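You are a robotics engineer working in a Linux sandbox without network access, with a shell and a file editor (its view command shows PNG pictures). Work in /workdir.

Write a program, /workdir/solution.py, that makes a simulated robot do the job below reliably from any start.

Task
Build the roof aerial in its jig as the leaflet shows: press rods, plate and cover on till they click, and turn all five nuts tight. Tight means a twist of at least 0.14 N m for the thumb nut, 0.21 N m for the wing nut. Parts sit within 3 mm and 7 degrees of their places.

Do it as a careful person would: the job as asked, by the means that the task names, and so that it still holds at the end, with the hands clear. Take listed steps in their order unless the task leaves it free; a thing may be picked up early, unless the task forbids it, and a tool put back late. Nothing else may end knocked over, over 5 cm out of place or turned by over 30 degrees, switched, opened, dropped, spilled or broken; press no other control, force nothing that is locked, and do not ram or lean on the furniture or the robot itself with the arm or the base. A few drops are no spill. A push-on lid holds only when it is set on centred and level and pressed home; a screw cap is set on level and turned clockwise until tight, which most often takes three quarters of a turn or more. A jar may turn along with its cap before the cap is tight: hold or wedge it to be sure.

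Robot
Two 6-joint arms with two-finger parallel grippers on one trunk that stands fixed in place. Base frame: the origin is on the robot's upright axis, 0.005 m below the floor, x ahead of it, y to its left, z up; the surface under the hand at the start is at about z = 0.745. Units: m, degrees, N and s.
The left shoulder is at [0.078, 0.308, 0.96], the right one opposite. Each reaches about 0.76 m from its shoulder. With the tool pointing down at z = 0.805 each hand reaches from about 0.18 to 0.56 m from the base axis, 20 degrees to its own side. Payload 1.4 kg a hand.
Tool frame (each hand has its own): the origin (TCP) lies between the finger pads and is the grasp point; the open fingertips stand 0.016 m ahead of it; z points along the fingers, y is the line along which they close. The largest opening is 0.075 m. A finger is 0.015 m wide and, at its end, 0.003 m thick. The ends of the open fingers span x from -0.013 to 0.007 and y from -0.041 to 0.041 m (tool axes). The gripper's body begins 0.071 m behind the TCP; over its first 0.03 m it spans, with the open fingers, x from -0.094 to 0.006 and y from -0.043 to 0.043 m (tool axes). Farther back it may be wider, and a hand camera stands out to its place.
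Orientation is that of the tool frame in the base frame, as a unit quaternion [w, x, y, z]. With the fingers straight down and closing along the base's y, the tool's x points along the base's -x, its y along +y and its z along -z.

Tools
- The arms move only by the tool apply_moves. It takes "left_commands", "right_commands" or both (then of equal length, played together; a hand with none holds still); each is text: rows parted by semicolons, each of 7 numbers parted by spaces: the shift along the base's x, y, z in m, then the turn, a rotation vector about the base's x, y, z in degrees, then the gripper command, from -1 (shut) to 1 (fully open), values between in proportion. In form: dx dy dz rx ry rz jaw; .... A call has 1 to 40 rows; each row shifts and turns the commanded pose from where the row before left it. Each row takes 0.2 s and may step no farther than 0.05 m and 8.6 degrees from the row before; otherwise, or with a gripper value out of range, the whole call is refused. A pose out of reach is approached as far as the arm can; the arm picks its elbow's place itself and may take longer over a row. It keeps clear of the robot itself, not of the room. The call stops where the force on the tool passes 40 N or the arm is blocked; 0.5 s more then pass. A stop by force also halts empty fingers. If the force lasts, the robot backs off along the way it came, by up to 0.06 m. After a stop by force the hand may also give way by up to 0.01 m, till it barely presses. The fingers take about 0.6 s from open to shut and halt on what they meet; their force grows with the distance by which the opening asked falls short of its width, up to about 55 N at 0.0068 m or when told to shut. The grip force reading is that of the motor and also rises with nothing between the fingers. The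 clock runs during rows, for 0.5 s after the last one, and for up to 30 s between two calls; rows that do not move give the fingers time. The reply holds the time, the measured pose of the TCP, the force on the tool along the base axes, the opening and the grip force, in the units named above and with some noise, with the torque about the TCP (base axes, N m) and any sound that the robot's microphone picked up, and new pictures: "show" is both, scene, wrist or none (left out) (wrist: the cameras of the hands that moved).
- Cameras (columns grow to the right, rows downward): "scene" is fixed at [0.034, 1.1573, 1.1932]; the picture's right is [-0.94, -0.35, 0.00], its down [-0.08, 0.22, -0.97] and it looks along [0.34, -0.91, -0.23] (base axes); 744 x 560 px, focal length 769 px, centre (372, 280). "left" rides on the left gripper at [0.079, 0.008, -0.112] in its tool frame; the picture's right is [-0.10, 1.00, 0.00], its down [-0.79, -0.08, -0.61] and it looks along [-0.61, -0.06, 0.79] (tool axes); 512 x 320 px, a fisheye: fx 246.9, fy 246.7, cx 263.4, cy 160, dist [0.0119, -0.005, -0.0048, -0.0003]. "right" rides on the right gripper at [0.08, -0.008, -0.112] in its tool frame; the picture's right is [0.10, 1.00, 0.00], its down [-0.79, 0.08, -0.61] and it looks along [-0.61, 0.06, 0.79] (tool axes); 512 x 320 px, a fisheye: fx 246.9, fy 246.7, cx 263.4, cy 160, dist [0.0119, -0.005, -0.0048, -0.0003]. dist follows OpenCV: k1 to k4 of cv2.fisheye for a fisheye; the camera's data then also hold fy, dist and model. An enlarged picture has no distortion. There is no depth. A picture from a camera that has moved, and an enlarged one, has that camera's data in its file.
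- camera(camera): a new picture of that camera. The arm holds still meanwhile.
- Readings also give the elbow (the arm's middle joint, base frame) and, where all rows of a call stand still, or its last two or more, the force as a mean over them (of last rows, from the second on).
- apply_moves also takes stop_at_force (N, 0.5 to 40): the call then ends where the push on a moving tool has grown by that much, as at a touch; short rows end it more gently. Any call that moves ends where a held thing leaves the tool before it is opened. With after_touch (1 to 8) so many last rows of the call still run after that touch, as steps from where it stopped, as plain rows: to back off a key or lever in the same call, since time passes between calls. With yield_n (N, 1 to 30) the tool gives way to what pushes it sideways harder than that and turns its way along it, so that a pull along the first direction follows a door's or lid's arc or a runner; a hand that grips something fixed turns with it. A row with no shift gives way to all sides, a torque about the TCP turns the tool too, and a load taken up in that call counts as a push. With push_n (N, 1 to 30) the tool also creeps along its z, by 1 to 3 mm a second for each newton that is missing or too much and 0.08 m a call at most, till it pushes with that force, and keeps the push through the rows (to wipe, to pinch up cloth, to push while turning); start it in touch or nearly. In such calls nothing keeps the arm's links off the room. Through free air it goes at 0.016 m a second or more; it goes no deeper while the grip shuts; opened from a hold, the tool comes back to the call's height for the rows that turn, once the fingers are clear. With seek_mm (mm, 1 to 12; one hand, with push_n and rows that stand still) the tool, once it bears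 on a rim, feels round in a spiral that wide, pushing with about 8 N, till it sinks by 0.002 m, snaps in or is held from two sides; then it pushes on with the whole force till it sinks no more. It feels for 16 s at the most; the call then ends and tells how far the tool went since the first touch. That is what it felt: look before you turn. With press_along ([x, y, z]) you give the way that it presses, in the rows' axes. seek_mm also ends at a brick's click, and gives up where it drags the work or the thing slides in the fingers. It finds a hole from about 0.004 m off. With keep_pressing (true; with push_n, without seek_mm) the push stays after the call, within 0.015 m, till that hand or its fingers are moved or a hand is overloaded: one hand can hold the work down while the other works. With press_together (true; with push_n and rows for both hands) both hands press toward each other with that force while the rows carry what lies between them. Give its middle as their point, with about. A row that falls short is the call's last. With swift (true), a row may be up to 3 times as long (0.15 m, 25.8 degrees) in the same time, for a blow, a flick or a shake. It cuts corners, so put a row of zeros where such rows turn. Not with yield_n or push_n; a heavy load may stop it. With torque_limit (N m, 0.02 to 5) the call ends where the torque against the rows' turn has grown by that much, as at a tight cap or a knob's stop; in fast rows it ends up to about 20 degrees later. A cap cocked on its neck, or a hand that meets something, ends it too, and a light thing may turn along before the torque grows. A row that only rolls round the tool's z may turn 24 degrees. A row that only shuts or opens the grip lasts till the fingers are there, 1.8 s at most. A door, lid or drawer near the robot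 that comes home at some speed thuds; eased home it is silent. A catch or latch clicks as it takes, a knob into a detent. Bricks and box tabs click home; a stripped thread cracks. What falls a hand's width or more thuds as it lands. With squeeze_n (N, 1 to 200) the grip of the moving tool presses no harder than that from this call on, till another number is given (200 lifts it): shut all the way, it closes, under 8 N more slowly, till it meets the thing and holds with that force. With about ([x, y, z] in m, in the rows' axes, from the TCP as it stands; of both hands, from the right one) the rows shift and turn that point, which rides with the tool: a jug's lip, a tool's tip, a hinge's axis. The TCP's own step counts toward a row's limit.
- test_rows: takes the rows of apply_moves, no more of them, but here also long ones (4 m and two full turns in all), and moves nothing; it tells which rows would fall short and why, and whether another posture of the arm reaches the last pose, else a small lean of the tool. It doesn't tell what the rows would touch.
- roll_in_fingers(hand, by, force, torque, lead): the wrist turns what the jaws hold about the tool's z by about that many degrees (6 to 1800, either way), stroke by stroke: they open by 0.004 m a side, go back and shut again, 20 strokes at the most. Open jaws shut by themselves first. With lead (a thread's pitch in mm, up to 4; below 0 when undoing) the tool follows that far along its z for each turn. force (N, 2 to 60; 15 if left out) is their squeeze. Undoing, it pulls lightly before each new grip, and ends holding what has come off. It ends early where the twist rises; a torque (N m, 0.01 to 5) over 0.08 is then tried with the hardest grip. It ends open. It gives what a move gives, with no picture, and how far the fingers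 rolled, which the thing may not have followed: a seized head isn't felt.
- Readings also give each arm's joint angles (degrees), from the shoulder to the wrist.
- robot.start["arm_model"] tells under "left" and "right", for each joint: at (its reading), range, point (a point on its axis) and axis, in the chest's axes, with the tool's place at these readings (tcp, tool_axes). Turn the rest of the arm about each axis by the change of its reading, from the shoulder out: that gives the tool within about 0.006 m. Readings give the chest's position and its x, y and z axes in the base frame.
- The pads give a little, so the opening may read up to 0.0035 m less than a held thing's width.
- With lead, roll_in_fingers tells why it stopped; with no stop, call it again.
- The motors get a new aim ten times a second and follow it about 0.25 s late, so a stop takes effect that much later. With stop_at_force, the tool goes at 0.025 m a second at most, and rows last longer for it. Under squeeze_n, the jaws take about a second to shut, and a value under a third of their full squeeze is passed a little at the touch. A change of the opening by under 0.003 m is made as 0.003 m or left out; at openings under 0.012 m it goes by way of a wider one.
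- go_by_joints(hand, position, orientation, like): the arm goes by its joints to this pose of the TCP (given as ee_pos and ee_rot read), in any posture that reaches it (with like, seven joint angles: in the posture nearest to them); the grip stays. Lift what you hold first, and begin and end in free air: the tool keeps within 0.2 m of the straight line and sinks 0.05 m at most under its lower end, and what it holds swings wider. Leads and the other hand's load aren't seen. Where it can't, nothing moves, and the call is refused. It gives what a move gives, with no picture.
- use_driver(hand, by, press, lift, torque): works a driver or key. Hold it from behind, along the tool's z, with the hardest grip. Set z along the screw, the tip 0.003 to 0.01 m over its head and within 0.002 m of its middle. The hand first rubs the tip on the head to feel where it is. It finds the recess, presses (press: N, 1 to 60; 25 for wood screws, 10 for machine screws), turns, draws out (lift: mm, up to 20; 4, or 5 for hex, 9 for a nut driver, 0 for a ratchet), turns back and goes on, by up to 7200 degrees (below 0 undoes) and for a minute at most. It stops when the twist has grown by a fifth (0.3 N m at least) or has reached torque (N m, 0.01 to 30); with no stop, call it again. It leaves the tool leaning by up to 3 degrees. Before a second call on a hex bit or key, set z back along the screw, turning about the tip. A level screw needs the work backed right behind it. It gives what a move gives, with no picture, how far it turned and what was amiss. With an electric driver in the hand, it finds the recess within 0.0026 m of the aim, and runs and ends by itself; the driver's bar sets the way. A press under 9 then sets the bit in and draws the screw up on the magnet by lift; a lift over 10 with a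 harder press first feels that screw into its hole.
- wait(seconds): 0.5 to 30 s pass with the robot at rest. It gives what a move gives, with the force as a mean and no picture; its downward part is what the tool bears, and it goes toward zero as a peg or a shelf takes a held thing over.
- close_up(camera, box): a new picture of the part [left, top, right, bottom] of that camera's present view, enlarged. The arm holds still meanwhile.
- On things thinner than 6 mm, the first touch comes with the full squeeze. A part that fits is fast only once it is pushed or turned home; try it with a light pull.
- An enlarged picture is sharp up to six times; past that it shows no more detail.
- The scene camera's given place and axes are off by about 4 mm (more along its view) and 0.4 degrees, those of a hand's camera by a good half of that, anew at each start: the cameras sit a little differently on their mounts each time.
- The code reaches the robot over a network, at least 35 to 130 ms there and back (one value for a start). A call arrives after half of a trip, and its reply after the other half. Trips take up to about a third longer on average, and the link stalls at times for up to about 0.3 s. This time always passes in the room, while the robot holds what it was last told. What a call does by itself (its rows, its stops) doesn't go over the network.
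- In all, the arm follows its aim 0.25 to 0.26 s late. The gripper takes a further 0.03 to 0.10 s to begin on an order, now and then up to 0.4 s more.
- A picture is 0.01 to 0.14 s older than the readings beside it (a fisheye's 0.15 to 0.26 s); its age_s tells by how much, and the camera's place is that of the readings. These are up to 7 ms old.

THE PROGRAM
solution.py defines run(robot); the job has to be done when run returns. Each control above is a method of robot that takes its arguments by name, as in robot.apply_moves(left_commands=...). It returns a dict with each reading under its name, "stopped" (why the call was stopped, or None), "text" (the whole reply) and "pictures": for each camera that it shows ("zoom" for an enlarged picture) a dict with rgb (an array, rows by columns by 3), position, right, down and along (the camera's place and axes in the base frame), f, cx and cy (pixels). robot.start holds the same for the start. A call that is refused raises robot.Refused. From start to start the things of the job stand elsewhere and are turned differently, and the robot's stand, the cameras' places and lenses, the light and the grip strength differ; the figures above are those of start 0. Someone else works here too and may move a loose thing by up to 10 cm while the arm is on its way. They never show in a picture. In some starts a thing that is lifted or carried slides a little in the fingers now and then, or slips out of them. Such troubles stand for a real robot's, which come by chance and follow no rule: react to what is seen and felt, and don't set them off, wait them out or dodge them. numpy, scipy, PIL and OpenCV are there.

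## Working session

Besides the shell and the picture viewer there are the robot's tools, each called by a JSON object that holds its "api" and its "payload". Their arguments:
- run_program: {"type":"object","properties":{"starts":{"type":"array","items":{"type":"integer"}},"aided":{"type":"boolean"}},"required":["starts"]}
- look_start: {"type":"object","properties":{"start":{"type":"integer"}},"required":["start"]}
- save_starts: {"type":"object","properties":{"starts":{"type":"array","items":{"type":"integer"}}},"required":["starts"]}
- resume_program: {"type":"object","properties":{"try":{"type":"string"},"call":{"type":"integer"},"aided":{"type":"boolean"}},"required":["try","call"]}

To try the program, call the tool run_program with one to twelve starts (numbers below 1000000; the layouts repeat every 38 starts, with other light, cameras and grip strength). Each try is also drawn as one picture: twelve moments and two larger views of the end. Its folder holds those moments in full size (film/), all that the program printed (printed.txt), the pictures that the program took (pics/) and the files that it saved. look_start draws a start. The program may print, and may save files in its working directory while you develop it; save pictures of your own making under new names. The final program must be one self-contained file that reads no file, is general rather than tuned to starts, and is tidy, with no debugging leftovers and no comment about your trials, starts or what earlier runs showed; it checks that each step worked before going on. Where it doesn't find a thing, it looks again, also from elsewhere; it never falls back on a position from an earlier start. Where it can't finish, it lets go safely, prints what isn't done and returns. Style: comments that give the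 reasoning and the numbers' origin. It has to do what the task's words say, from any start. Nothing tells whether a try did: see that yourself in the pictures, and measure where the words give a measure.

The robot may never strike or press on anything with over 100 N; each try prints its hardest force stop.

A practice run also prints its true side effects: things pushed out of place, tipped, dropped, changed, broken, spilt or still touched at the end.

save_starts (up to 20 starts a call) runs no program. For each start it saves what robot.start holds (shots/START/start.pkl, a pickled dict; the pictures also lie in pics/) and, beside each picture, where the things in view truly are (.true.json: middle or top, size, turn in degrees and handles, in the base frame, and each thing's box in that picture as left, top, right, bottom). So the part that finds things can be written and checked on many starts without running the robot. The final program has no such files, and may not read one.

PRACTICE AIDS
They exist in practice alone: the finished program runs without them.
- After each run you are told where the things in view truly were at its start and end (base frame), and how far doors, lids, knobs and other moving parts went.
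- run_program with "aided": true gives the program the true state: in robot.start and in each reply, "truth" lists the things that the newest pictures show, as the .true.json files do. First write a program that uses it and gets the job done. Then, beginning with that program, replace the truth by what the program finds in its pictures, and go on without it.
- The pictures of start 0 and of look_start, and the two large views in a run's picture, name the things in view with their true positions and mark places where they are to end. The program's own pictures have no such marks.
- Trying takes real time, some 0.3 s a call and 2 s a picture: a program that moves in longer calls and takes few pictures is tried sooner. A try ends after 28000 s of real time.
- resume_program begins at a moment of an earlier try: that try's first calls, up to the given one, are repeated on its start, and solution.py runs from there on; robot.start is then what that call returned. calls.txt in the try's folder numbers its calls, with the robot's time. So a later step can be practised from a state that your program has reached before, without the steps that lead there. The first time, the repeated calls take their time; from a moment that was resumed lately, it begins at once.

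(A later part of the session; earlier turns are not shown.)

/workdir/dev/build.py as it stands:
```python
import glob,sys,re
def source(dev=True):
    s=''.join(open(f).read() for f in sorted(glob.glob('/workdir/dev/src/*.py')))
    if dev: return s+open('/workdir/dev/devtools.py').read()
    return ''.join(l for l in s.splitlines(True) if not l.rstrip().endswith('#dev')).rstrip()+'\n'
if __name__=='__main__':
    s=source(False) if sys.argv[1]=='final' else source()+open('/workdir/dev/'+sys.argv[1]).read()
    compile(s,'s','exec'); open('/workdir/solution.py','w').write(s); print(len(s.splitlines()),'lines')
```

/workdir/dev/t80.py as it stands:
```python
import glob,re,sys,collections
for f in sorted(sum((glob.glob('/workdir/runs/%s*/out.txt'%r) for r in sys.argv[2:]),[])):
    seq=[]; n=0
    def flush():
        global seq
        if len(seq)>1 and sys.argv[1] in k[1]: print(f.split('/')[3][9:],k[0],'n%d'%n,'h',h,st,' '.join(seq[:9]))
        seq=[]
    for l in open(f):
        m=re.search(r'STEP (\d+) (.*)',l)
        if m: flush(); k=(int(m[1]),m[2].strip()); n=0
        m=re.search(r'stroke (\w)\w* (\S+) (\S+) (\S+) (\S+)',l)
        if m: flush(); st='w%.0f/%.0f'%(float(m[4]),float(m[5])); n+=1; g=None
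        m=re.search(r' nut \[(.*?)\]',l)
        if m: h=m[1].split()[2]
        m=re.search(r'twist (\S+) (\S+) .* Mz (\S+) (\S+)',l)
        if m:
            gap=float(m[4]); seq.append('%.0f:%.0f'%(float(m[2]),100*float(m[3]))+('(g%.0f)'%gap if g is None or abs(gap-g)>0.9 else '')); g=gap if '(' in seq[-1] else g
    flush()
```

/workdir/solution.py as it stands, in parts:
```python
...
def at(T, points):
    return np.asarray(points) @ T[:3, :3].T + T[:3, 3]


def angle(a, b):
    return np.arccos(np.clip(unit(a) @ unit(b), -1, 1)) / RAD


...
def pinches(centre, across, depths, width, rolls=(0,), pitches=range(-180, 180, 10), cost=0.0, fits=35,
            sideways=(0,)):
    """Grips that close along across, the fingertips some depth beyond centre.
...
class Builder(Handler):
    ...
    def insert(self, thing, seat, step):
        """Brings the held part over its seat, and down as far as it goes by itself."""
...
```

```bash
cd /workdir/dev && cat off.py | head -40; cat > t82.py <<'E'
import sys; sys.path.insert(0,'/workdir')
from solution import *
pitches = (-40, -30, -20, -15, -10, -5, 0, 5, 15, 30)
for name,gs in [('old',pinches((0, 0, 7), Y, (3,), 13.4, pitches=pitches, cost=0.3)),('new',map(by_corner,pinches((0, 0, 7.5), Y, (3,), 13.4, pitches=pitches, cost=0.3))),('tips',pinches((0, 0, 14), X, (3,), 32.6, pitches=pitches)),('thumb',map(by_corner, pinches((0, 0, 12), X, (0,), 22.4, pitches=pitches)))]:
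    print(name)
    for g in list(gs)[:10]:
        c=at(g.T,np.array([[-5,0,16],[6.5,0,16.]]))
        print('  lean %.0f'%angle(g.T[:3,2],-Z), c.round(1).tolist())
E
python t82.py; python t80.py wing 054 | cut -c1-200 | tail -70
```

```text
import os
os.environ['OPENBLAS_NUM_THREADS']='1'
import build,glob,json
open('/tmp/dev_%d.py'%os.getpid(),'w').write(build.source())
exec(compile(build.source(),'/tmp/dev_%d.py'%os.getpid(),'exec'))
from types import SimpleNamespace as NS
_k=[]
_mk=make_kinds
def make_kinds():
    if not _k: _k.append(_mk())
    return _k[0]
def offline(s,cls=None):
    st=pickle.load(open(f'/workdir/shots/{s}/start.pkl','rb'))
    tr=list({(t['name'],tuple(t['centre'])):t for f in glob.glob(f'/workdir/shots/{s}/pics/*.true.json') for t in json.load(open(f))['things']}.values())
    b=(cls or Bench)(NS(start=st)); J=truth_jig(tr); b.stand.value=J
    for k,T in truth_poses(b.kinds,tr,J):
        t=next(t for t in b.parts if t.kind is k and not t.known); t.known=True; t.place.value=k.grounded(T) if abs(at(T,k.shape.corners)[:,2].min())<1.5 else T
    return b
def loaded(f):
    f=glob.glob('/workdir/runs/'+f)[0]; b=Job(NS(start=pickle.load(open('/workdir/shots/0/start.pkl','rb')))); DEV.load(b,f); return b
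old
  lean 40 [[-5.8, 0.0, 7.9], [3.1, 0.0, 0.5]]
  lean 30 [[-5.8, 0.0, 6.9], [4.1, 0.0, 1.2]]
  lean 20 [[-5.7, 0.0, 5.9], [5.1, 0.0, 2.0]]
  lean 15 [[-5.6, 0.0, 5.4], [5.5, 0.0, 2.4]]
  lean 10 [[-5.4, 0.0, 4.9], [5.9, 0.0, 2.9]]
  lean 5 [[-5.2, 0.0, 4.4], [6.2, 0.0, 3.4]]
  lean 0 [[-5.0, 0.0, 4.0], [6.5, 0.0, 4.0]]
  lean 5 [[-4.7, 0.0, 3.6], [6.7, 0.0, 4.6]]
  lean 15 [[-4.1, 0.0, 2.8], [7.1, 0.0, 5.8]]
  lean 30 [[-2.8, 0.0, 1.9], [7.1, 0.0, 7.7]]
new
  lean 40 [[-9.6, 0.0, 11.6], [-0.8, 0.0, 4.2]]
  lean 30 [[-10.2, 0.0, 9.9], [-0.2, 0.0, 4.2]]
  lean 20 [[-10.4, 0.0, 8.1], [0.4, 0.0, 4.2]]
  lean 15 [[-9.4, 0.0, 6.9], [1.8, 0.0, 3.9]]
  lean 10 [[-8.0, 0.0, 5.9], [3.3, 0.0, 3.9]]
  lean 5 [[-6.5, 0.0, 5.1], [4.9, 0.0, 4.1]]
  lean 0 [[-5.0, 0.0, 4.5], [6.5, 0.0, 4.5]]
  lean 5 [[-3.4, 0.0, 4.2], [8.0, 0.0, 5.2]]
  lean 15 [[-0.7, 0.0, 4.2], [10.4, 0.0, 7.2]]
  lean 30 [[0.2, 0.0, 4.2], [10.2, 0.0, 9.9]]
tips
  lean 40 [[0.0, 5.8, 14.9], [0.0, -3.1, 7.5]]
  lean 30 [[0.0, 5.8, 13.9], [0.0, -4.1, 8.2]]
  lean 20 [[0.0, 5.7, 12.9], [0.0, -5.1, 9.0]]
  lean 15 [[0.0, 5.6, 12.4], [0.0, -5.5, 9.4]]
  lean 10 [[0.0, 5.4, 11.9], [0.0, -5.9, 9.9]]
  lean 5 [[0.0, 5.2, 11.4], [0.0, -6.2, 10.4]]
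  lean 0 [[0.0, 5.0, 11.0], [0.0, -6.5, 11.0]]
  lean 5 [[0.0, 4.7, 10.6], [0.0, -6.7, 11.6]]
  lean 15 [[0.0, 4.1, 9.8], [0.0, -7.1, 12.8]]
  lean 30 [[0.0, 2.8, 8.9], [0.0, -7.1, 14.7]]
thumb
  lean 40 [[0.0, 7.7, 18.4], [0.0, -1.1, 11.0]]
  lean 30 [[0.0, 8.7, 17.0], [0.0, -1.3, 11.3]]
  lean 20 [[0.0, 9.4, 15.4], [0.0, -1.4, 11.5]]
  lean 15 [[0.0, 8.6, 14.3], [0.0, -2.5, 11.3]]
  lean 10 [[0.0, 7.5, 13.3], [0.0, -3.8, 11.3]]
  lean 5 [[0.0, 6.3, 12.5], [0.0, -5.2, 11.5]]
  lean 0 [[0.0, 5.0, 12.0], [0.0, -6.5, 12.0]]
  lean 5 [[0.0, 3.7, 11.7], [0.0, -7.8, 12.7]]
  lean 15 [[0.0, 1.4, 11.6], [0.0, -9.7, 14.6]]
  lean 30 [[0.0, 1.3, 11.3], [0.0, -8.7, 17.0]]
53 15 n36 h 0.5 w33/40 12:-29(g32) 6:45 6:47
53 18 n13 h 0.4 w33/10 9:-14(g32) 5:31 5:44 4:42
53 19 n12 h 0.1 w33/0 166:-26(g32) 4:53
76 15 n36 h -0.6 w33/5 50:-11(g31) 7:10(g2) 7:13 7:5 7:7 7:11 0:7 0:14 -0:8
77 15 n37 h 0.5 w33/5 47:-21(g32) 4:31 4:51 4:43
77 18 n13 h 0.6 w13/10 9:-25(g12) 5:24 5:36 5:35 5:31 6:18 5:41 4:49
77 19 n12 h 0.3 w33/5 170:-23(g32) 5:31 4:47 0:39
78 15 n34 h 0.4 w33/5 18:-25(g32) 4:34 4:30 4:40 4:44
78 18 n12 h 1. w13/10 171:-3(g12) 6:20 6:29 6:29 3:31 1:15 -0:25 0:19 0:16
78 18 n13 h 0.3 w13/10 5:-7(g13) 7:25 6:20 5:41 5:45
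78 19 n12 h 0.2 w33/0 170:-28(g32) 4:34 4:43 4:43
79 15 n25 h 0.8 w33/40 3:-13(g32) 6:32 6:43 6:44
79 18 n12 h 0.4 w33/10 145:-10(g32) 6:30 5:40 5:41
79 19 n13 h 0.2 w33/5 5:-16(g32) 5:33 4:38 4:49
80 15 n37 h 0.3 w33/5 28:-9(g32) 5:31 4:48 4:41
80 18 n13 h 0.7 w13/10 36:-13(g12) 5:26 5:38 5:32 5:27 6:27 5:45 4:48
80 19 n10 h 0.1 w33/0 132:-28(g32) 5:34 4:40 4:39
84 15 n35 h 0.8 w33/0 29:-11(g32) 5:33 5:42 4:50
84 18 n12 h 0.1 w33/10 157:-9(g32) 5:37 5:34 5:43 4:45
84 19 n12 h 0.5 w33/0 161:-16(g32) 5:37 4:53
85 15 n26 h 0.6 w33/40 3:-15(g32) 6:48 6:37 6:54
85 18 n12 h 0.3 w33/10 163:-18(g32) 4:33 4:36 4:54
85 19 n12 h 1.5 w33/0 171:-19(g32) 5:29 4:39 1:29 0:37 0:25 0:18 0:16 -0:16
85 19 n13 h 0.2 w33/0 3:-15(g32) 4:52
87 15 n32 h -0.6 w33/40 4:-19(g31) 7:27 8:-3(g30) 9:1(g2) 8:9 8:7 8:12 8:14 8:6
88 15 n25 h 1. w33/40 3:-9(g31) 6:41 6:54
88 18 n12 h 0.6 w33/10 148:-4(g31) 6:37 5:45 5:51
88 19 n13 h 0.3 w33/0 5:-9(g31) 5:39 4:44
89 15 n31 h -0.3 w13/5 31:-20(g12) 5:27 5:27 6:27 5:27 5:36 4:46 0:23 -0:23
89 15 n32 h 0.2 w33/15 55:-9(g2) 6:37 5:54
89 18 n12 h 0.2 w33/10 142:-19(g32) 5:37 4:41 4:46
89 19 n12 h 1.9 w33/0 172:-10(g32) 5:18 3:46 0:25 0:22 0:18 0:10 0:7 0:2
89 19 n13 h 0.2 w33/0 1:-9(g31) 4:50 3:59
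```

```bash
cd /workdir/dev && for s in 76 87; do echo == $s; f=/workdir/runs/054_start$s/out.txt; n=$(grep -n "twist.* [12]\.[0-9]*$" $f | head -1 | cut -d: -f1); sed -n "$((n-12)),\$p" $f | sed 's/ M \[[^]]*\]//; s/  */ /g; s/ [0-9]*s w[0-9]*\]/]/' | grep -v "twist 8\|settle\|swing" | cut -c1-170 | head -42; done
```

```text
== 76
[1245] stroke right -120 80 32.6 5.0
[1249] fit 617 r jig sc 0.72 len 102 d [-0.4 0.3 -0.1] [ 0. 0. -0.] sur 0.69
[1249] fit 618 r washer sc 0.79 len 74 d [0.1 0.9 0.1] [-0. -0. 0.] sur 2.38
[1249] fit 619 r reflector sc 0.76 len 335 d [ 0.2 -0.1 -0.4] [ 0.2 -0.2 0.9] sur 4.16
[1249] fit 620 r wing nut sc 0.62 len 163 d [-0.4 0.2 0.4] [0. 0. 1.3] sur 1.59
[1249] nut [ 0.2 -0.9 -0.6 -0.1 0.1 66. ]
[1250] down [-0.3 0.8 -1.8] [-1.7, 0.2, -1.0]
[1252] !! apply_moves ['stopped in row 5 (right hand): the torque grew by the amount asked; the commanded pose is now the measured one']
[1269] stroke right -190 40 32.6 40.0
[1272] fit 621 r jig sc 0.61 len 141 d [-1.3 -0.8 -1.5] [-0. 0.1 -0. ] sur 3.6
[1272] fit 622 r washer sc 0.75 len 68 d [-0.6 0.2 -0.5] [-0. 0.1 0. ] sur 2.29
[1272] fit 623 r reflector sc 0.65 len 191 d [ 0.6 1. -0.7] [ 0.2 0.4 -0. ] sur 3.1
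[1272] fit 624 r wing nut sc 0.28 len 151 d [ 1.3 0.7 -0.1] [-0.1 -0. 1.9] sur None
[1273] fit 625 r jig sc 0.7 len 138 d [1.3 0.6 2.2] [-0.2 -0. 0.1] sur 6.01
[1273] fit 626 r washer sc 0.76 len 72 d [0.3 0.7 1.1] [-0.1 0. -0. ] sur 3.66
[1273] fit 627 r reflector sc 0.68 len 189 d [0.4 0.6 0.1] [-0. -0. 0.1] sur 2.64
[1273] fit 628 r wing nut sc 0.29 len 144 d [2.3 0.7 0.2] [ -0.8 0.6 -22.4] sur None
[1273] aim left [ -0.1 -143. 62.7] 1.69 [-46. 54.6 42.8 45.6 -17.1 7.6] 0.08
[1277] fit 629 l jig sc 0.69 len 164 d [ 0.6 0.5 -0.9] [0.1 0.1 0.1] sur 1.0
[1277] fit 630 l washer sc 0.71 len 73 d [ 0.1 0.3 -0.4] [-0. -0. 0.] sur 1.31
[1277] fit 631 l reflector sc 0.74 len 404 d [ 0.4 0.2 -0.3] [-0.7 -0.1 -0.1] sur 2.56
[1277] fit 632 l wing nut sc 0.38 len 106 d [-0.8 -0.2 0.3] [-0.6 0.2 -1.2] sur None
[1277] aim right [ -0.1 -143. 62.7] 0.09 [ -8.1 37.5 74. 70.5 4.4 -87.9] 0.0
[1281] fit 633 r jig sc 0.76 len 142 d [1.4 0.7 0.1] [ 0. -0. -0.] sur 2.53
[1281] fit 634 r washer sc 0.72 len 86 d [ 0.2 0.9 -0. ] [-0.1 -0. 0. ] sur 2.39
[1281] fit 635 r reflector sc 0.74 len 265 d [ 0.5 -0.1 0. ] [0.3 0.2 0.1] sur 2.41
[1281] fit 636 r wing nut sc 0.32 len 159 d [ 4.6 0.5 -0.8] [-0. 0.2 1. ] sur None
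[1281] aim left [ -0.1 -143. 62.7] 2.62 [-54. 53.1 43.6 45.9 -0.6 4.1] 0.17
[1285] fit 637 l jig sc 0.7 len 155 d [ 0.9 1.5 -0.7] [0.1 0.1 0.2] sur 1.33
[1285] fit 638 l washer sc 0.74 len 80 d [ 0.2 0.4 -0.3] [-0. 0. 0.] sur 1.52
[1285] fit 639 l reflector sc 0.73 len 431 d [-0. 0.4 0.1] [-0.5 -0.1 -0. ] sur 1.9
[1285] fit 640 l wing nut sc 0.34 len 99 d [ 1.3 5.2 -4.7] [ 0.2 -0.2 12.5] sur None
[1285] aim right [ -0.1 -143. 62.7] -0.07 [ 5.1 17.8 85.1 63.8 -2.7 -10.9] 0.0
[1289] fit 641 r jig sc 0.79 len 125 d [0.6 0.5 0.2] [-0. -0. 0.1] sur 1.25
[1289] fit 642 r washer sc 0.66 len 86 d [0.1 0.7 0.1] [ 0. -0. 0.] sur 2.19
[1289] fit 643 r reflector sc 0.73 len 442 d [0.4 0. 0.1] [0.1 0.3 0.2] sur 1.85
[1289] fit 644 r wing nut sc 0.35 len 174 d [-0.6 1. 1.4] [ -0.9 -1.1 -13.7] sur None
[1289] MISHAP it isn't on the aerial 
[1289] aim right [ -0.1 -142.9 8. ] 3.17 [ -9.1 9.9 123.6 20.2 18.3 0.8] 0.58
[1291] fit 645 r jig sc 0.72 len 374 d [-0.3 1.1 -0.2] [ 0. -0. 0.] sur 1.86
[1293] fit 646 r saddle sc 0.76 len 263 d [-0.5 -0.3 0.3] [0.1 0. 0.1] sur 0.96
[1294] blob 647 [ -79. -155.] 0 None [('wing nut', 0.29, 146, 69, 36)]
== 87
[1264] fit 594 r jig sc 0.69 len 122 d [-0.3 -1.3 0.2] [ 0.1 -0.1 -0.1] sur 2.03
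[1264] fit 595 r washer sc 0.78 len 76 d [ 0.2 0.1 -0.2] [0. 0.1 0.1] sur 1.1
[1264] fit 596 r reflector sc 0.76 len 232 d [0. 0. 0.] [-0.2 0. 0.3] sur 1.31
[1264] fit 597 r wing nut sc 0.73 len 139 d [ 0.1 -0.8 0.3] [0.2 0.2 0.5] sur 1.74
[1264] nut [-0.2 -0.5 -0.6 0.3 0.1 26.5]
[1265] down [-0.3 0. -0.6] [1.3, -0.4, 0.0]
[1267] !! apply_moves ['stopped in row 2 (right hand): the torque grew by the amount asked; the commanded pose is now the measured one']
[1267] twist 70.0 3.77 [ 0.2 0.3 -0.1] [-0.9, -0.6, -0.1] Mz -0.19 31.4
[1279] stroke right -70 90 13.4 40.0
[1282] fit 598 r jig sc 0.69 len 130 d [-0.9 1. -0.2] [-0.1 0.2 0. ] sur 1.89
[1282] fit 599 r washer sc 0.73 len 86 d [0.6 0.9 0.4] [-0.2 0.1 -0.1] sur 3.28
[1282] fit 600 r reflector sc 0.75 len 250 d [-0.1 0.5 -0.1] [-0.2 0. 0.5] sur 2.46
[1282] fit 601 r wing nut sc 0.32 len 148 d [ 0. -0.2 0.2] [0.1 0. 1.1] sur None
[1283] fit 602 r jig sc 0.67 len 134 d [-0.9 -0.1 -0.4] [-0.1 0.1 -0. ] sur 2.63
[1283] fit 603 r washer sc 0.74 len 86 d [0.1 0.3 0.1] [-0.1 0.1 -0. ] sur 1.53
[1283] fit 604 r reflector sc 0.74 len 258 d [-0.1 0.3 0. ] [-0.2 -0. 0.4] sur 2.18
[1283] fit 605 r wing nut sc 0.32 len 148 d [ 0.2 -0.7 0.5] [0.9 0.6 0.5] sur None
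[1283] aim left [ -0.5 -142.6 62.8] 0.86 [-41.7 51. 46. 73.4 -11.1 88.6] 0.0
[1287] fit 606 l jig sc 0.68 len 133 d [ 1.9 -3.2 0.3] [-0.3 -0.1 0.1] sur 2.7
[1287] fit 607 l washer sc 0.68 len 85 d [0.7 1.3 0.2] [-0. -0. 0.] sur 4.0
[1287] fit 608 l reflector sc 0.73 len 273 d [ 0.4 -0. -0.2] [0.6 0.3 0.2] sur 3.16
[1287] fit 609 l wing nut sc 0.23 len 187 d [ 2.1 -0.7 1.3] [1.3 0.1 6.6] sur None
[1287] aim right [ -0.5 -142.6 62.8] 0.1 [ 11.9 22.3 96.8 65.2 4.5 -99.5] 0.0
[1291] fit 610 r jig sc 0.77 len 144 d [ 0.7 -0.2 0.2] [-0. -0.1 -0.1] sur 1.56
[1291] fit 611 r washer sc 0.67 len 83 d [ 0.7 1.4 -0.2] [-0.1 -0. 0. ] sur 4.44
[1291] fit 612 r reflector sc 0.71 len 227 d [ 0.2 -0.1 -0.3] [-0.5 0.1 0.3] sur 2.98
[1291] fit 613 r wing nut sc 0.29 len 178 d [-2.2 -3.5 0. ] [ 0.3 0.4 -2.2] sur None
[1291] aim left [ -0.5 -142.6 62.8] 0.47 [-56.4 31.9 71. 55.7 10.7 54.1] 0.0
[1295] fit 614 l jig sc 0.7 len 152 d [ 0.6 0.3 -0. ] [-0. -0. 0.1] sur 1.03
[1295] fit 615 l washer sc 0.71 len 69 d [0.6 1.4 0.2] [-0.1 0. 0. ] sur 4.23
[1295] fit 616 l reflector sc 0.71 len 417 d [ 0.4 0.7 -0.2] [-0. -0.1 -0.3] sur 3.71
[1295] fit 617 l wing nut sc 0.34 len 157 d [-0.2 0.2 0.7] [-0.3 -1. -7. ] sur None
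[1295] aim right [ -0.4 -142.6 62.8] -0.03 [ 29.3 12.2 91.6 68.8 -8. -26.1] 0.0
[1299] fit 618 r jig sc 0.77 len 132 d [ 1.2 -0.5 0.3] [-0.1 -0. 0.1] sur 2.04
[1299] fit 619 r washer sc 0.72 len 72 d [0.8 1.1 0.4] [0. 0. 0.] sur 3.83
[1299] fit 620 r reflector sc 0.78 len 428 d [0.2 0.6 0.1] [0.1 0.1 0.6] sur 3.44
[1299] fit 621 r wing nut sc 0.34 len 176 d [-0.6 -0.2 1. ] [-0.4 -0.9 13.7] sur None
[1299] MISHAP it isn't on the aerial 
[1299] aim right [ -0.4 -142.6 8. ] 4.01 [ 14.6 3.3 128.3 27.4 11.7 -4.6] 0.75
[1301] fit 622 r jig sc 0.75 len 365 d [-0.7 1. -0.4] [0. 0. 0.] sur 2.05
[1303] fit 623 r saddle sc 0.81 len 356 d [-0.4 -0.2 0.2] [ 0.1 -0.1 0. ] sur 0.79
[1304] blob 624 [ -1. -162.] 0 None [('wing nut', 0.32, 84, 64, 0)]
```

```bash
cd /workdir/dev && cat src/65_bench.py
```

```text
# ----------------------------------------------------------------------------
# The bench: what is where, measuring it, and moving about without touching it
# ----------------------------------------------------------------------------

# The leaflet on its stand behind the jig, the window sill above it, and the wall.
BACKDROP = Shape([Solid([(x, y, z) for x, z in ((192, 0), (316, 265), (400, 0)) for y in (-198, 228)]),
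                  box((330, 400), 600, (235, 290)), box((400, 450), 600, (0, 600))], spacing=50)
# The robot's platform and shoulders, in its base frame.
TRUNK = Shape([box((-200, 160), 440, (780, 860))]
              + [tube((60, 300 * s, 860), (60, 300 * s, 1020), 62) for s in SIDES], spacing=50)

# How a loose thing may differ from its last known pose, and a held one from its last hold.
STRAY = [3, 3, 0.2, 0.3, 0.3, 4]
SLIP = [2, 0.7, 2, 2, 5, 2]
# True fits find two thirds or more of their edges; a wrong shape finds little over half.
CONVINCING = 0.62


class Thing:
    def __init__(self, kind, belief):
        self.kind, self.shape = kind, kind.shape
        self.place = Unknown(belief, np.eye(4), about(0, 0))  # in its holder's axes, or the world's
        self.holder = None
        self.known = self.handy = self.threaded = self.fitted = False
        self.presses = 0  # since it was last set on
        self.misses = 0  # grips in a row that shut on nothing
        self.highest = np.inf  # once it is fitted, its seat tells its height better than pictures do

    def pose(self):
        return self.holder.pose() @ self.place.value if self.holder else self.place.value

    def middle(self):
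        return at(self.pose(), self.shape.middle)

    def points(self):
        return at(self.pose(), self.shape.cloud) - Z * max(self.pose()[2, 3] - self.highest, 0)

    def level_spread(self, spread):
        """A covariance for its pose, from deviations along and about the world's axes."""
        return covariance(spread, inv(self.pose()) @ shift(*self.middle()))


class Bench:
    def __init__(self, robot):
        self.robot = robot
        self.belief = Belief(12 + len(STEPS))
        # The jig in the base frame: somewhere on the table ahead, within the arms' reach.
        self.stand = Unknown(self.belief, shift(430, 0, 750), [90, 110, 12, 0.1, 0.1, 12])
        self.heard = []
        self.arms = [Arm(robot, side, self.belief, self.stand, self.heard) for side in ("left", "right")]
        self.fisheye = Lens(robot.start["pictures"]["left"])
        self.kinds = make_kinds()
        self.jig = Thing(Kind("jig", jig_shape(), None, 1, []), self.belief)
        self.jig.known = self.jig.fitted = True
        self.parts = [Thing(self.kinds[step.kind], self.belief) for step in STEPS]
        self.rests = np.empty((0, 3))  # the blocks on which thin parts lay
        self.tried = []  # the tool poses at which the present step has been tried
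        self.eyes = []  # from where things were last looked for
        self.surveyed = False
        self.lost = None  # a part that has just gone missing
        self.unseen = 0  # pictures in a row in which the aerial wasn't found

    def standing(self, but=None):
        return [t for t in [self.jig, *self.parts] if t.known and not t.holder and t is not but]

    def cloud(self, but=None):
        return np.concatenate([t.points() for t in self.standing(but)])

    # --- measuring

    def seen_by(self, arm, thing):
        """The thing's pose in the axes of the arm's camera."""
        camera = arm.mount.estimate() if thing.holder else arm.camera()
        return camera.inverse() @ thing.place.estimate()

    def screens(self, but=None):
        """The shapes and poses of all that may hide something, the robot's own trunk too."""
        return [(t.shape, t.pose()) for t in self.standing(but)] + [(TRUNK, inv(self.stand.value))]

    def sight_test(self, arm, but=None, margin=0.3):
        """A function that tells which points, in the camera's axes, nothing hides."""
        camera = arm.pose() @ arm.mount.value
        held = [(arm.held.shape, arm.held.pose())] if arm.held not in (None, but) else []
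        others = [(shape, inv(P) @ camera) for shape, P in self.screens(but) + held]

        def in_sight(points):
            clear = ~arm.hides(points, 2.2 + margin / 2)
            rays = unit(points)
            for shape, T in others:
                near = norm(np.cross(rays, at(inv(T), shape.middle)), axis=1) < shape.radius + 2 * margin
                near = np.flatnonzero(near & clear)
                if len(near):
                    clear[near] = ~shape.hides(at(T, points[near] - rays[near]), T[:3, 3], margin)
            return clear

        return in_sight

    def screened(self, arm, T, point, but=None):
        """The share of a nut's breadth round a point that other things hide, with the tool at T."""
        points = np.array([at(T, arm.mount.value[:3, 3])] + [point + 13 * level(a) for a in range(0, 360, 30)])
        others = [(shape, at(inv(P), points)) for shape, P in self.screens(but)]
        return np.any([shape.hides(p[1:], p[0]) for shape, p in others], 0).mean()

    def close_up(self, arm, points, margin=8):
        """A picture that takes in these points of the world and a margin (mm) round them."""
        points = at(inv(arm.pose() @ arm.mount.value), points)
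        uv = self.fisheye.pixels(points)
        size = np.ptp(uv, axis=0).max() + 2 * margin * self.fisheye.f[0] / norm(points, axis=1).mean()
        # A frame of 86 pixels is enlarged six times, past which it shows no more.
        half = np.clip(size, 86, 230) // 2
        middle = np.clip((uv.min(0) + uv.max(0)) // 2, half, self.fisheye.size - half)
        return arm.snap([*(middle - half), *(middle + half)])

    def colour_match(self, arm, fit, kind):
        """1 if the fitted shape covers the colours that it should, else less."""
        def share(test, points, hidden=1.0):
            points = at(fit.T, points)
            seen = fit.picture.shows(points) & fit.in_sight(points)
            chroma, rgb = (sample(image, fit.picture.pixels(points[None]))[0, seen]
                           for image in (fit.picture.chroma, fit.picture.rgb))
            # Where glare has washed all colour out, it gets half the benefit of the doubt.
            washed = hidden / 2 * (rgb.min(1) > 195)
            return np.maximum(test(chroma - arm.mat), washed).mean() if seen.sum() > 8 else hidden

        own, solids = kind.colour, fit.shape.solids
        if kind.is_rod:
            # The bare tube may cover a fifth of the clip and over half of an end cap.
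            clip, *caps = (share(lambda t: leans_to(t, own), solids[k].surface(2)) for k in (0, 4, 6))
            fit.note = int(clip * 100), int(min(caps) * 100)  #dev
            return min(1, 0.4 + 0.8 * clip) * min(1, 0.85 + 0.5 * min(caps))
        solid = share(lambda t: norm(t, axis=1) > OFF_MAT * 0.7, fit.shape.cloud)
        # Glare whitens brass, so only a wrong colour counts against a fit.
        wrong = max(share(lambda t: has_colour(t, colour), solids[0].surface(2), 0)
                    for colour in (RED, YELLOW, BLUE) if colour != own)
        fit.note = int(solid * 100), int(wrong * 100)  #dev
        return min(1, solid / 0.55) * min(1, 1.2 - 0.5 * wrong)

    def measure(self, arm, picture, thing, least=None):
        """Fits a thing to a picture and takes the result in; tells whether it was there."""
        def predict():
            return self.seen_by(arm, thing)

        # The more hangs on a fit, the more of its edges it has to find.
        least = least or (0.55 if thing is self.jig else 0.5 if thing.fitted or thing.holder else 0.4)
        if thing.holder:
            doubt = covariance(SLIP, inv(thing.place.value) @ shift(0, 0, 10))
        else:
            doubt = thing.level_spread(about(0.7, 0.1 if thing is self.jig else 0.7) if thing.fitted else STRAY)
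        guess, in_sight = predict(), self.sight_test(arm, thing)
        spread = self.belief.spread(guess) + doubt
        fit = Fit(picture, thing.shape, guess.T, spread, in_sight).best()
        if fit.score < CONVINCING and (thing.holder or thing.fitted and fit.length > 80):
            # The part may have swivelled in the fingers, or the arm be farther from its readings than was thought.
            more = 8 * doubt if thing.holder else covariance(about(4, 0))
            wider = Fit(picture, thing.shape, guess.T, spread + more, in_sight).best()
            if wider.score > max(CONVINCING, fit.score + 0.08):
                fit, doubt = wider, more if thing.holder else doubt
        if not thing.fitted and not thing.holder and thing.kind.is_rod:
            fit.score *= self.colour_match(arm, fit, thing.kind)
        if fit.score >= least:
            T, noise = fit.reading()
            if thing is self.jig:
                # So slim a thing doesn't show how it is rolled about its length.
                noise = noise + covariance([0, 0, 0, 0, 5, 0], shift(0, 0, BOOM_TOP))
            surprise = self.belief.surprise(guess, T, noise)  #dev
            for share in (0.01, 0.1, 1):
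                if self.belief.surprise(guess, T, noise) > 4.5:
                    if thing.fitted:
                        arm.slack.loosen(covariance(about(5, 1)) * share)
                    if thing is not self.jig:
                        thing.place.loosen(doubt * share)
            self.belief.update(predict, T, noise)
        DEV.fit(self, arm, thing, fit, guess, locals().get("surprise"))  #dev
        return fit.score >= least

    def look(self, arm, thing, margin=8):
        picture = self.close_up(arm, at(thing.pose(), thing.shape.corners), margin)
        return self.measure(arm, picture, thing)

    def measure_hold(self, thing):
        """Measures how a part sits in the fingers; tells whether that worked."""
        if self.look(thing.holder, thing):
            return True
        thing.place.loosen(9 * covariance(SLIP, inv(thing.place.value)))
        return self.look(thing.holder, thing, 20)

    # --- keeping clear

    def reach_cost(self, arm, T):
        """For tool poses: near 0 in the middle of the joints' ranges, infinite at their ends."""
        q = arm.rough_angles(T)
        # The elbow keeps well bent: near straight, a millimetre moves it by degrees.
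        room = np.minimum(q - LOWEST, HIGHEST - q) - [5, 5, 17, 2.5, 2.5, 2.5]
        strain = (STRETCHED - q[..., 2]).clip(0) / 45
        return np.where(room.min(-1) > 0, 0.4 * np.exp(-abs(room) / 8).sum(-1) + strain ** 2, np.inf)

    def clearance(self, T, gap, cloud, floor=0.0):
        """How far the hand at pose T keeps from the points and the floor.

        Its pose is known to a degree or two, so less counts the farther from the fingertips.
        """
        tip = Z * FINGERTIP
        hand = hand_points(gap)
        room = (at(T, hand)[:, 2] - floor - 0.03 * (FINGERTIP - hand[:, 2])).min()
        points = at(inv(T), cloud)
        points = points[(abs(points - [0, 0, -90]) < [130, 80, 130]).all(1)]
        for shape, p in ((FINGER, np.c_[points[:, 0], abs(points[:, 1]) - gap / 2, points[:, 2]]),
                         (PALM, points[points[:, 2] < -35])):
            if len(p):
                room = min(room, (shape.distance(p) - 0.03 * abs(p - tip)[:, 2]).min())
        return room

    def elbow_room(self, arm, T, cloud, q=None):
        """How far the wrist keeps from everything, and the hand from the backdrop and the robot itself."""
        hand = at(T, hand_points(arm.gap))
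        poses = [arm.stand() @ link for link in links(arm.rough_angles(T) if q is None else q)]
        motor = at(poses[3], [[-45, 0, 74]])
        upper = at(inv(poses[1]), hand)
        upper[:, 2] -= upper[:, 2].clip(0, 264)
        return min(BACKDROP.distance(hand).min() - 4, BACKDROP.distance(motor).min() - 55, motor[0, 2] - 50,
                   norm(cloud[cloud[:, 2] > motor[0, 2] - 70] - motor, axis=1).min(initial=999) - 50,
                   TRUNK.distance(at(self.stand.value, hand)).min() - 16, norm(upper, axis=1).min() - 55)

    def way_out(self, T, gap, cloud, thing=None, least=-np.inf):
        """Two shifts that draw the hand at T, with a part, away through the most room; none if that's too little."""
        cloud = cloud[norm(cloud - T[:3, 3], axis=1) < 280]
        firsts, aways = [3 * Z, -3 * T[:3, 2]], [Z, unit(Z - T[:3, 2]), -T[:3, 2]]
        if thing and thing.middle()[2] > BOOM_TOP - 6 and abs(thing.middle()[0]) < 30:
            # What is up on the boom may be on a stud.
            firsts, aways, thing = firsts[:1], aways[:1], None
        elif thing:
            # What lies under something else has to come out sideways first.
            firsts += [3 * Z + far * level(a) for far in (8, 18, 35, 55, 80) for a in range(0, 360, 45)]
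        P = thing and thing.pose()
        near = thing and cloud[norm(cloud - thing.middle(), axis=1) < thing.shape.radius + 130]

        @functools.cache
        def room(*offset):
            own = np.inf
            if thing:
                points = at(inv(P), near - offset)
                points = points[norm(points - thing.shape.middle, axis=1) < thing.shape.radius + 6]
                own = thing.shape.distance(points).min(initial=own)
            return own if own < least else min(own, self.clearance(shift(*offset) @ T, gap, cloud, -99), 9)

        def cages(offset):
            points = at(inv(T), near - offset)
            points = points[(abs(points + Z * 30) < [95, gap / 2, 38]).all(1)]
            return FINGER.distance(points * [1, 0, 1] + Y).min(initial=1) < 0

        best, way = np.inf, None
        for first, away in itertools.product(firsts, aways):
            last, tightness = first + away * STANDOFF, 0
            for offset in [*np.linspace(0, first, 3 + int(norm(first) / 10))[1:-1], *np.linspace(first, last, 7)]:
                tightness += np.exp(-room(*offset) / 3) if room(*offset) > least else np.inf
                if tightness >= best - 0.2:
                    break
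            else:
                # Whatever else is still between the fingers would come along.
                if not (thing and cages(last)):
                    best, way = tightness, (first, last)
            if best < 0.9 or way and np.isfinite(least):
                break
        return way

    def travel(self, arm, T):
        """Takes the tool to a pose over everything that stands between."""
        for other in self.arms:
            if other is not arm:
                self.park(other)
        self.swing(arm, arm.angles(T).clip(LOWEST, HIGHEST))

    def park(self, arm):
        if abs(arm.goal - arm.aside).max() > 5:
            self.swing(arm, arm.aside)
        # Whatever stops the other arm also resets this one's commanded pose.
        arm.adrift = True

    def swing(self, arm, end):
        opening = arm.opening
        for _ in range(3):
            arm.regain()
            start = arm.goal
            way, margin = Pathfinder(self, arm, end).way()
            DEV.say("swing", arm.side, len(way), margin)  #dev
            # Where it is tight, the hand goes slowly, and its fingers open only on arrival.
            tight = margin < WIDE_BERTH and not arm.held and abs(opening - arm.gap) > 3
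            if tight:
                arm.jaws(min(opening, arm.gap))
            if arm.swing(*way, speed=np.sqrt(margin / WIDE_BERTH)) and not arm.is_caught():
                if arm.opening != opening:
                    arm.jaws(opening)
                return
            # Something is in the way, perhaps because the load has shifted in the fingers.
            DEV.say("  !! caught", arm.q - arm.goal)  #dev
            back = [start, *way][-2] - arm.q
            arm.swing(arm.q + back * min(1, 40 / (abs(back) @ SWEEP)), speed=0.3)
            if arm.held:
                self.measure_hold(arm.held)
        raise Mishap("the arm is stopped on its way")


@functools.lru_cache(64)
def hand_points(gap):
    finger = FINGER.corners + Y * gap / 2
    return np.concatenate([finger, finger * [1, -1, 1], PALM.corners])
```

```bash
cd /workdir/dev && cat src/60_sight.py src/40_belief.py
```

```text
# ----------------------------------------------------------------------------
# Fitting a shape's edges to a picture
# ----------------------------------------------------------------------------

class Fit:
    """A shape's pose T in a camera's axes, moved till its edges meet the picture's.

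    spread is the covariance of the first guess. in_sight tells which points (camera
    axes) nothing hides. score is the share of the visible edges that were found.
    """

    def __init__(self, picture, shape, T, spread, in_sight):
        self.picture, self.shape, self.in_sight = picture, shape, in_sight
        self.guess, self.T, self.spread = T, T, spread
        self.stiffness = np.linalg.inv(spread)
        self.score = self.length = 0.0

    def edges(self, border=3, rough=False):
        points, tangents, weights = self.shape.outline(inv(self.T)[:3, 3])
        keep = np.flatnonzero(self.picture.shows(at(self.T, points), border))
        if not rough:
            keep = keep[self.in_sight(at(self.T, points[keep]))]
        self.length, self.share = weights[keep].sum(), weights[keep].sum() / max(weights.sum(), 1)
        return points[keep], tangents[keep], weights[keep]

    def strain(self):
        away = as_six(inv(self.guess) @ self.T)
        return away @ self.stiffness @ away

    def shifted(self, count=1, rough=False):
        """Copies slid to where the edges match best within the spread, the best first."""
        points, tangents, weights = self.edges(-20, rough)
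        if self.length < 8:
            return []
        uv, normals, _ = self.picture.trace(self.T, points, tangents)
        middle = np.average(points, 0, weights)
        _, ways, slopes = self.picture.trace(self.T, np.array([middle] * 2), self.T[:2, :3])
        slope = np.linalg.solve(ways, slopes)
        scatter = slope @ self.spread @ slope.T
        far = min(3 * np.sqrt(np.linalg.eigvalsh(scatter)[1]) + 4, 200)
        size = np.sqrt(np.var(uv, 0).sum())
        step = 2 if size < 30 and far < 70 else 4 if size < 90 or far < 50 else 8
        reach = int(far / step) + 1
        scores = self.picture.shift_scores(uv, normals, weights / (self.length + 5), step, reach)
        moves = (np.indices(scores.shape)[::-1].transpose(1, 2, 0) - reach) * step
        scores = scores - 0.005 * ((moves @ np.linalg.inv(scatter + 4 * np.eye(2))) * moves).sum(2)
        peaks = np.argwhere(scores >= cv2.dilate(scores, np.ones((5, 5))))
        copies = []
        for peak in sorted(map(tuple, peaks), key=lambda p: -scores[p])[:count]:
            other = copy.copy(self)
            other.T = self.T @ nudge(self.spread @ slope.T @ np.linalg.solve(scatter, moves[peak]))
            other.score, other.blur = scores[peak], step
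            copies.append(other)
        return copies

    def refine(self):
        blur = 1.5 * self.blur
        while True:
            points, tangents, weights = self.edges()
            if self.length < 8:
                self.score = 0.0
                return self
            uv, normals, slopes = self.picture.trace(self.T, points, tangents)
            offsets, clear = self.picture.edges_near(uv, normals, int(3 * blur + 2))
            away, step = as_six(inv(self.guess) @ self.T), np.zeros(6)
            for _ in range(6):
                # Each sample is drawn to the edges near it, the more the clearer and nearer.
                misses = offsets - (slopes @ step)[:, None]
                pull = clear * np.exp(-0.5 * (misses / blur) ** 2)
                total = pull.sum(1) + 1e-9
                found = weights * total / (total + 0.15)
                # Errors along an edge go together, so 10 mm of it count as one reading.
                trust = found / blur ** 2 / 10
                self.information = slopes.T @ (slopes * trust[:, None])
                self.pull = slopes.T @ (trust * (pull * misses).sum(1) / total)
                step += np.linalg.solve(self.information + self.stiffness,
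                                        self.pull - self.stiffness @ (away + step))
            self.T = self.T @ nudge(step)
            self.score = found.sum() / (self.length + 5)
            if blur < 1.3:
                return self
            blur = max(blur * 0.6, 1.2)

    def best(self):
        """The best fit from several starts, also turned about the least known axis."""
        variances, axes = np.linalg.eigh(self.spread[3:, 3:])
        sigma = np.sqrt(variances[2])
        way = self.spread[:, 3:] @ axes[:, 2] / variances[2]
        # A step of turn moves the shape's rim by about ten pixels.
        radius = min(self.shape.radius * self.picture.f[0] / norm(self.T[:3, 3]), 300)
        step = 10 / radius / RAD
        count = min(round(2.5 * sigma / step), 30)
        starts = []
        for k in range(-count, count + 1):
            self.T = self.guess @ nudge(way * k * step)
            starts += self.shifted(2)
        starts.sort(key=lambda fit: 0.004 * fit.strain() - fit.score)
        fits = [fit.refine() for fit in starts[:3]]
        return max(fits, key=lambda fit: fit.score - 0.004 * fit.strain(), default=self)

    def silhouette(self, step):
        """Which blocks of step x step pixels the shape covers."""
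        mask = np.zeros(self.picture.size[::-1] // step, np.uint8)
        for solid in self.shape.solids:
            cells = self.picture.pixels(at(self.T, solid.points)) // step
            cv2.fillConvexPoly(mask, cv2.convexHull(cells.clip(-9999, 9999).astype(np.int32)), 1)
        return mask

    def reading(self):
        """The pose by the picture alone, and its covariance."""
        noise = np.linalg.inv(self.information + np.diag(about(50, 50) ** -2.0))
        T = self.T @ nudge((noise @ self.pull).clip(-3, 3))
        # The models are true to 0.1 mm or so, which tells most on a small thing's distance.
        eye = inv(self.T)[:3, 3] - self.shape.middle
        depth = eye * 0.1 / min(self.shape.radius, 60)
        noise += covariance(about(0.1, 0.15 / min(self.shape.radius, 60) / RAD))
        noise[:3, :3] += np.outer(depth, depth)
        return T, noise


# ----------------------------------------------------------------------------
# One Kalman filter holds all that is known only roughly: where the jig and the
# parts are, and by how much each arm and its camera differ from their readings.
# ----------------------------------------------------------------------------

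class Estimate:
    """A pose T, and how it is nudged when the filter's unknowns change (J)."""

    __array_ufunc__ = None

    def __init__(self, T, J):
        self.T, self.J = T, J

    def __matmul__(self, other):
        if isinstance(other, Estimate):
            return Estimate(self.T @ other.T, carry(inv(other.T)) @ self.J + other.J)
        return Estimate(self.T @ other, carry(inv(other)) @ self.J)

    def __rmatmul__(self, other):
        return Estimate(other @ self.T, self.J)

    def inverse(self):
        return Estimate(inv(self.T), -carry(self.T) @ self.J)


class Unknown:
    """A pose or six numbers, with their rows in the filter."""

    def __init__(self, belief, value, spread):
        self.belief = belief
        self.rows = slice(6 * len(belief.unknowns), 6 * len(belief.unknowns) + 6)
        self.J = np.eye(len(belief.P))[self.rows]
        belief.unknowns.append(self)
        self.reset(value, spread)

    def estimate(self):
        return Estimate(self.value, self.J)

    def reset(self, value, spread):
        """Starts afresh from a value, or from an Estimate with all its ties."""
        P = self.belief.P
        self.value, J = (value.T, value.J) if isinstance(value, Estimate) else (value, 0 * self.J)
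        P[self.rows] = J @ P
        P[:, self.rows] = P @ J.T
        self.loosen(spread)

    def loosen(self, spread):
        self.belief.P[self.rows, self.rows] += covariance(spread)

    def fade(self, keep, spread):
        """Lets a small pose forget its past, at a steady overall spread."""
        self.reset(Estimate(nudge(keep * as_six(self.value)), keep * self.J),
                   covariance(spread) * (1 - keep ** 2))


def covariance(spread, axes=None):
    """From six standard deviations, given in the axes of a pose if need be."""
    C = np.diag(np.square(spread, dtype=float)) if np.ndim(spread) == 1 else spread
    return C if axes is None else carry(axes) @ C @ carry(axes).T


def about(mm, degrees):
    return np.repeat([mm, degrees], 3)


class Belief:
    def __init__(self, size):
        self.P = np.zeros((6 * size, 6 * size))
        self.unknowns = []

    def spread(self, estimate):
        return estimate.J @ self.P @ estimate.J.T

    def surprise(self, estimate, measured, noise):
        """By how many standard deviations a measured pose differs."""
        miss = as_six(inv(estimate.T) @ measured)
        return np.sqrt(miss @ np.linalg.solve(self.spread(estimate) + noise, miss))

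    def update(self, predict, measured, noise):
        """Takes in a measured pose; in rounds, as the first errors are some degrees."""
        total = np.zeros(len(self.P))
        for _ in range(3):
            estimate = predict()
            gain = self.P @ estimate.J.T @ np.linalg.inv(self.spread(estimate) + noise)
            step = gain @ (as_six(inv(estimate.T) @ measured) + estimate.J @ total) - total
            total += step
            for u in self.unknowns:
                u.value = u.value @ nudge(step[u.rows]) if u.value.ndim == 2 else u.value + step[u.rows]
        self.P -= gain @ (estimate.J @ self.P)
        self.P[:] = (self.P + self.P.T) / 2
```

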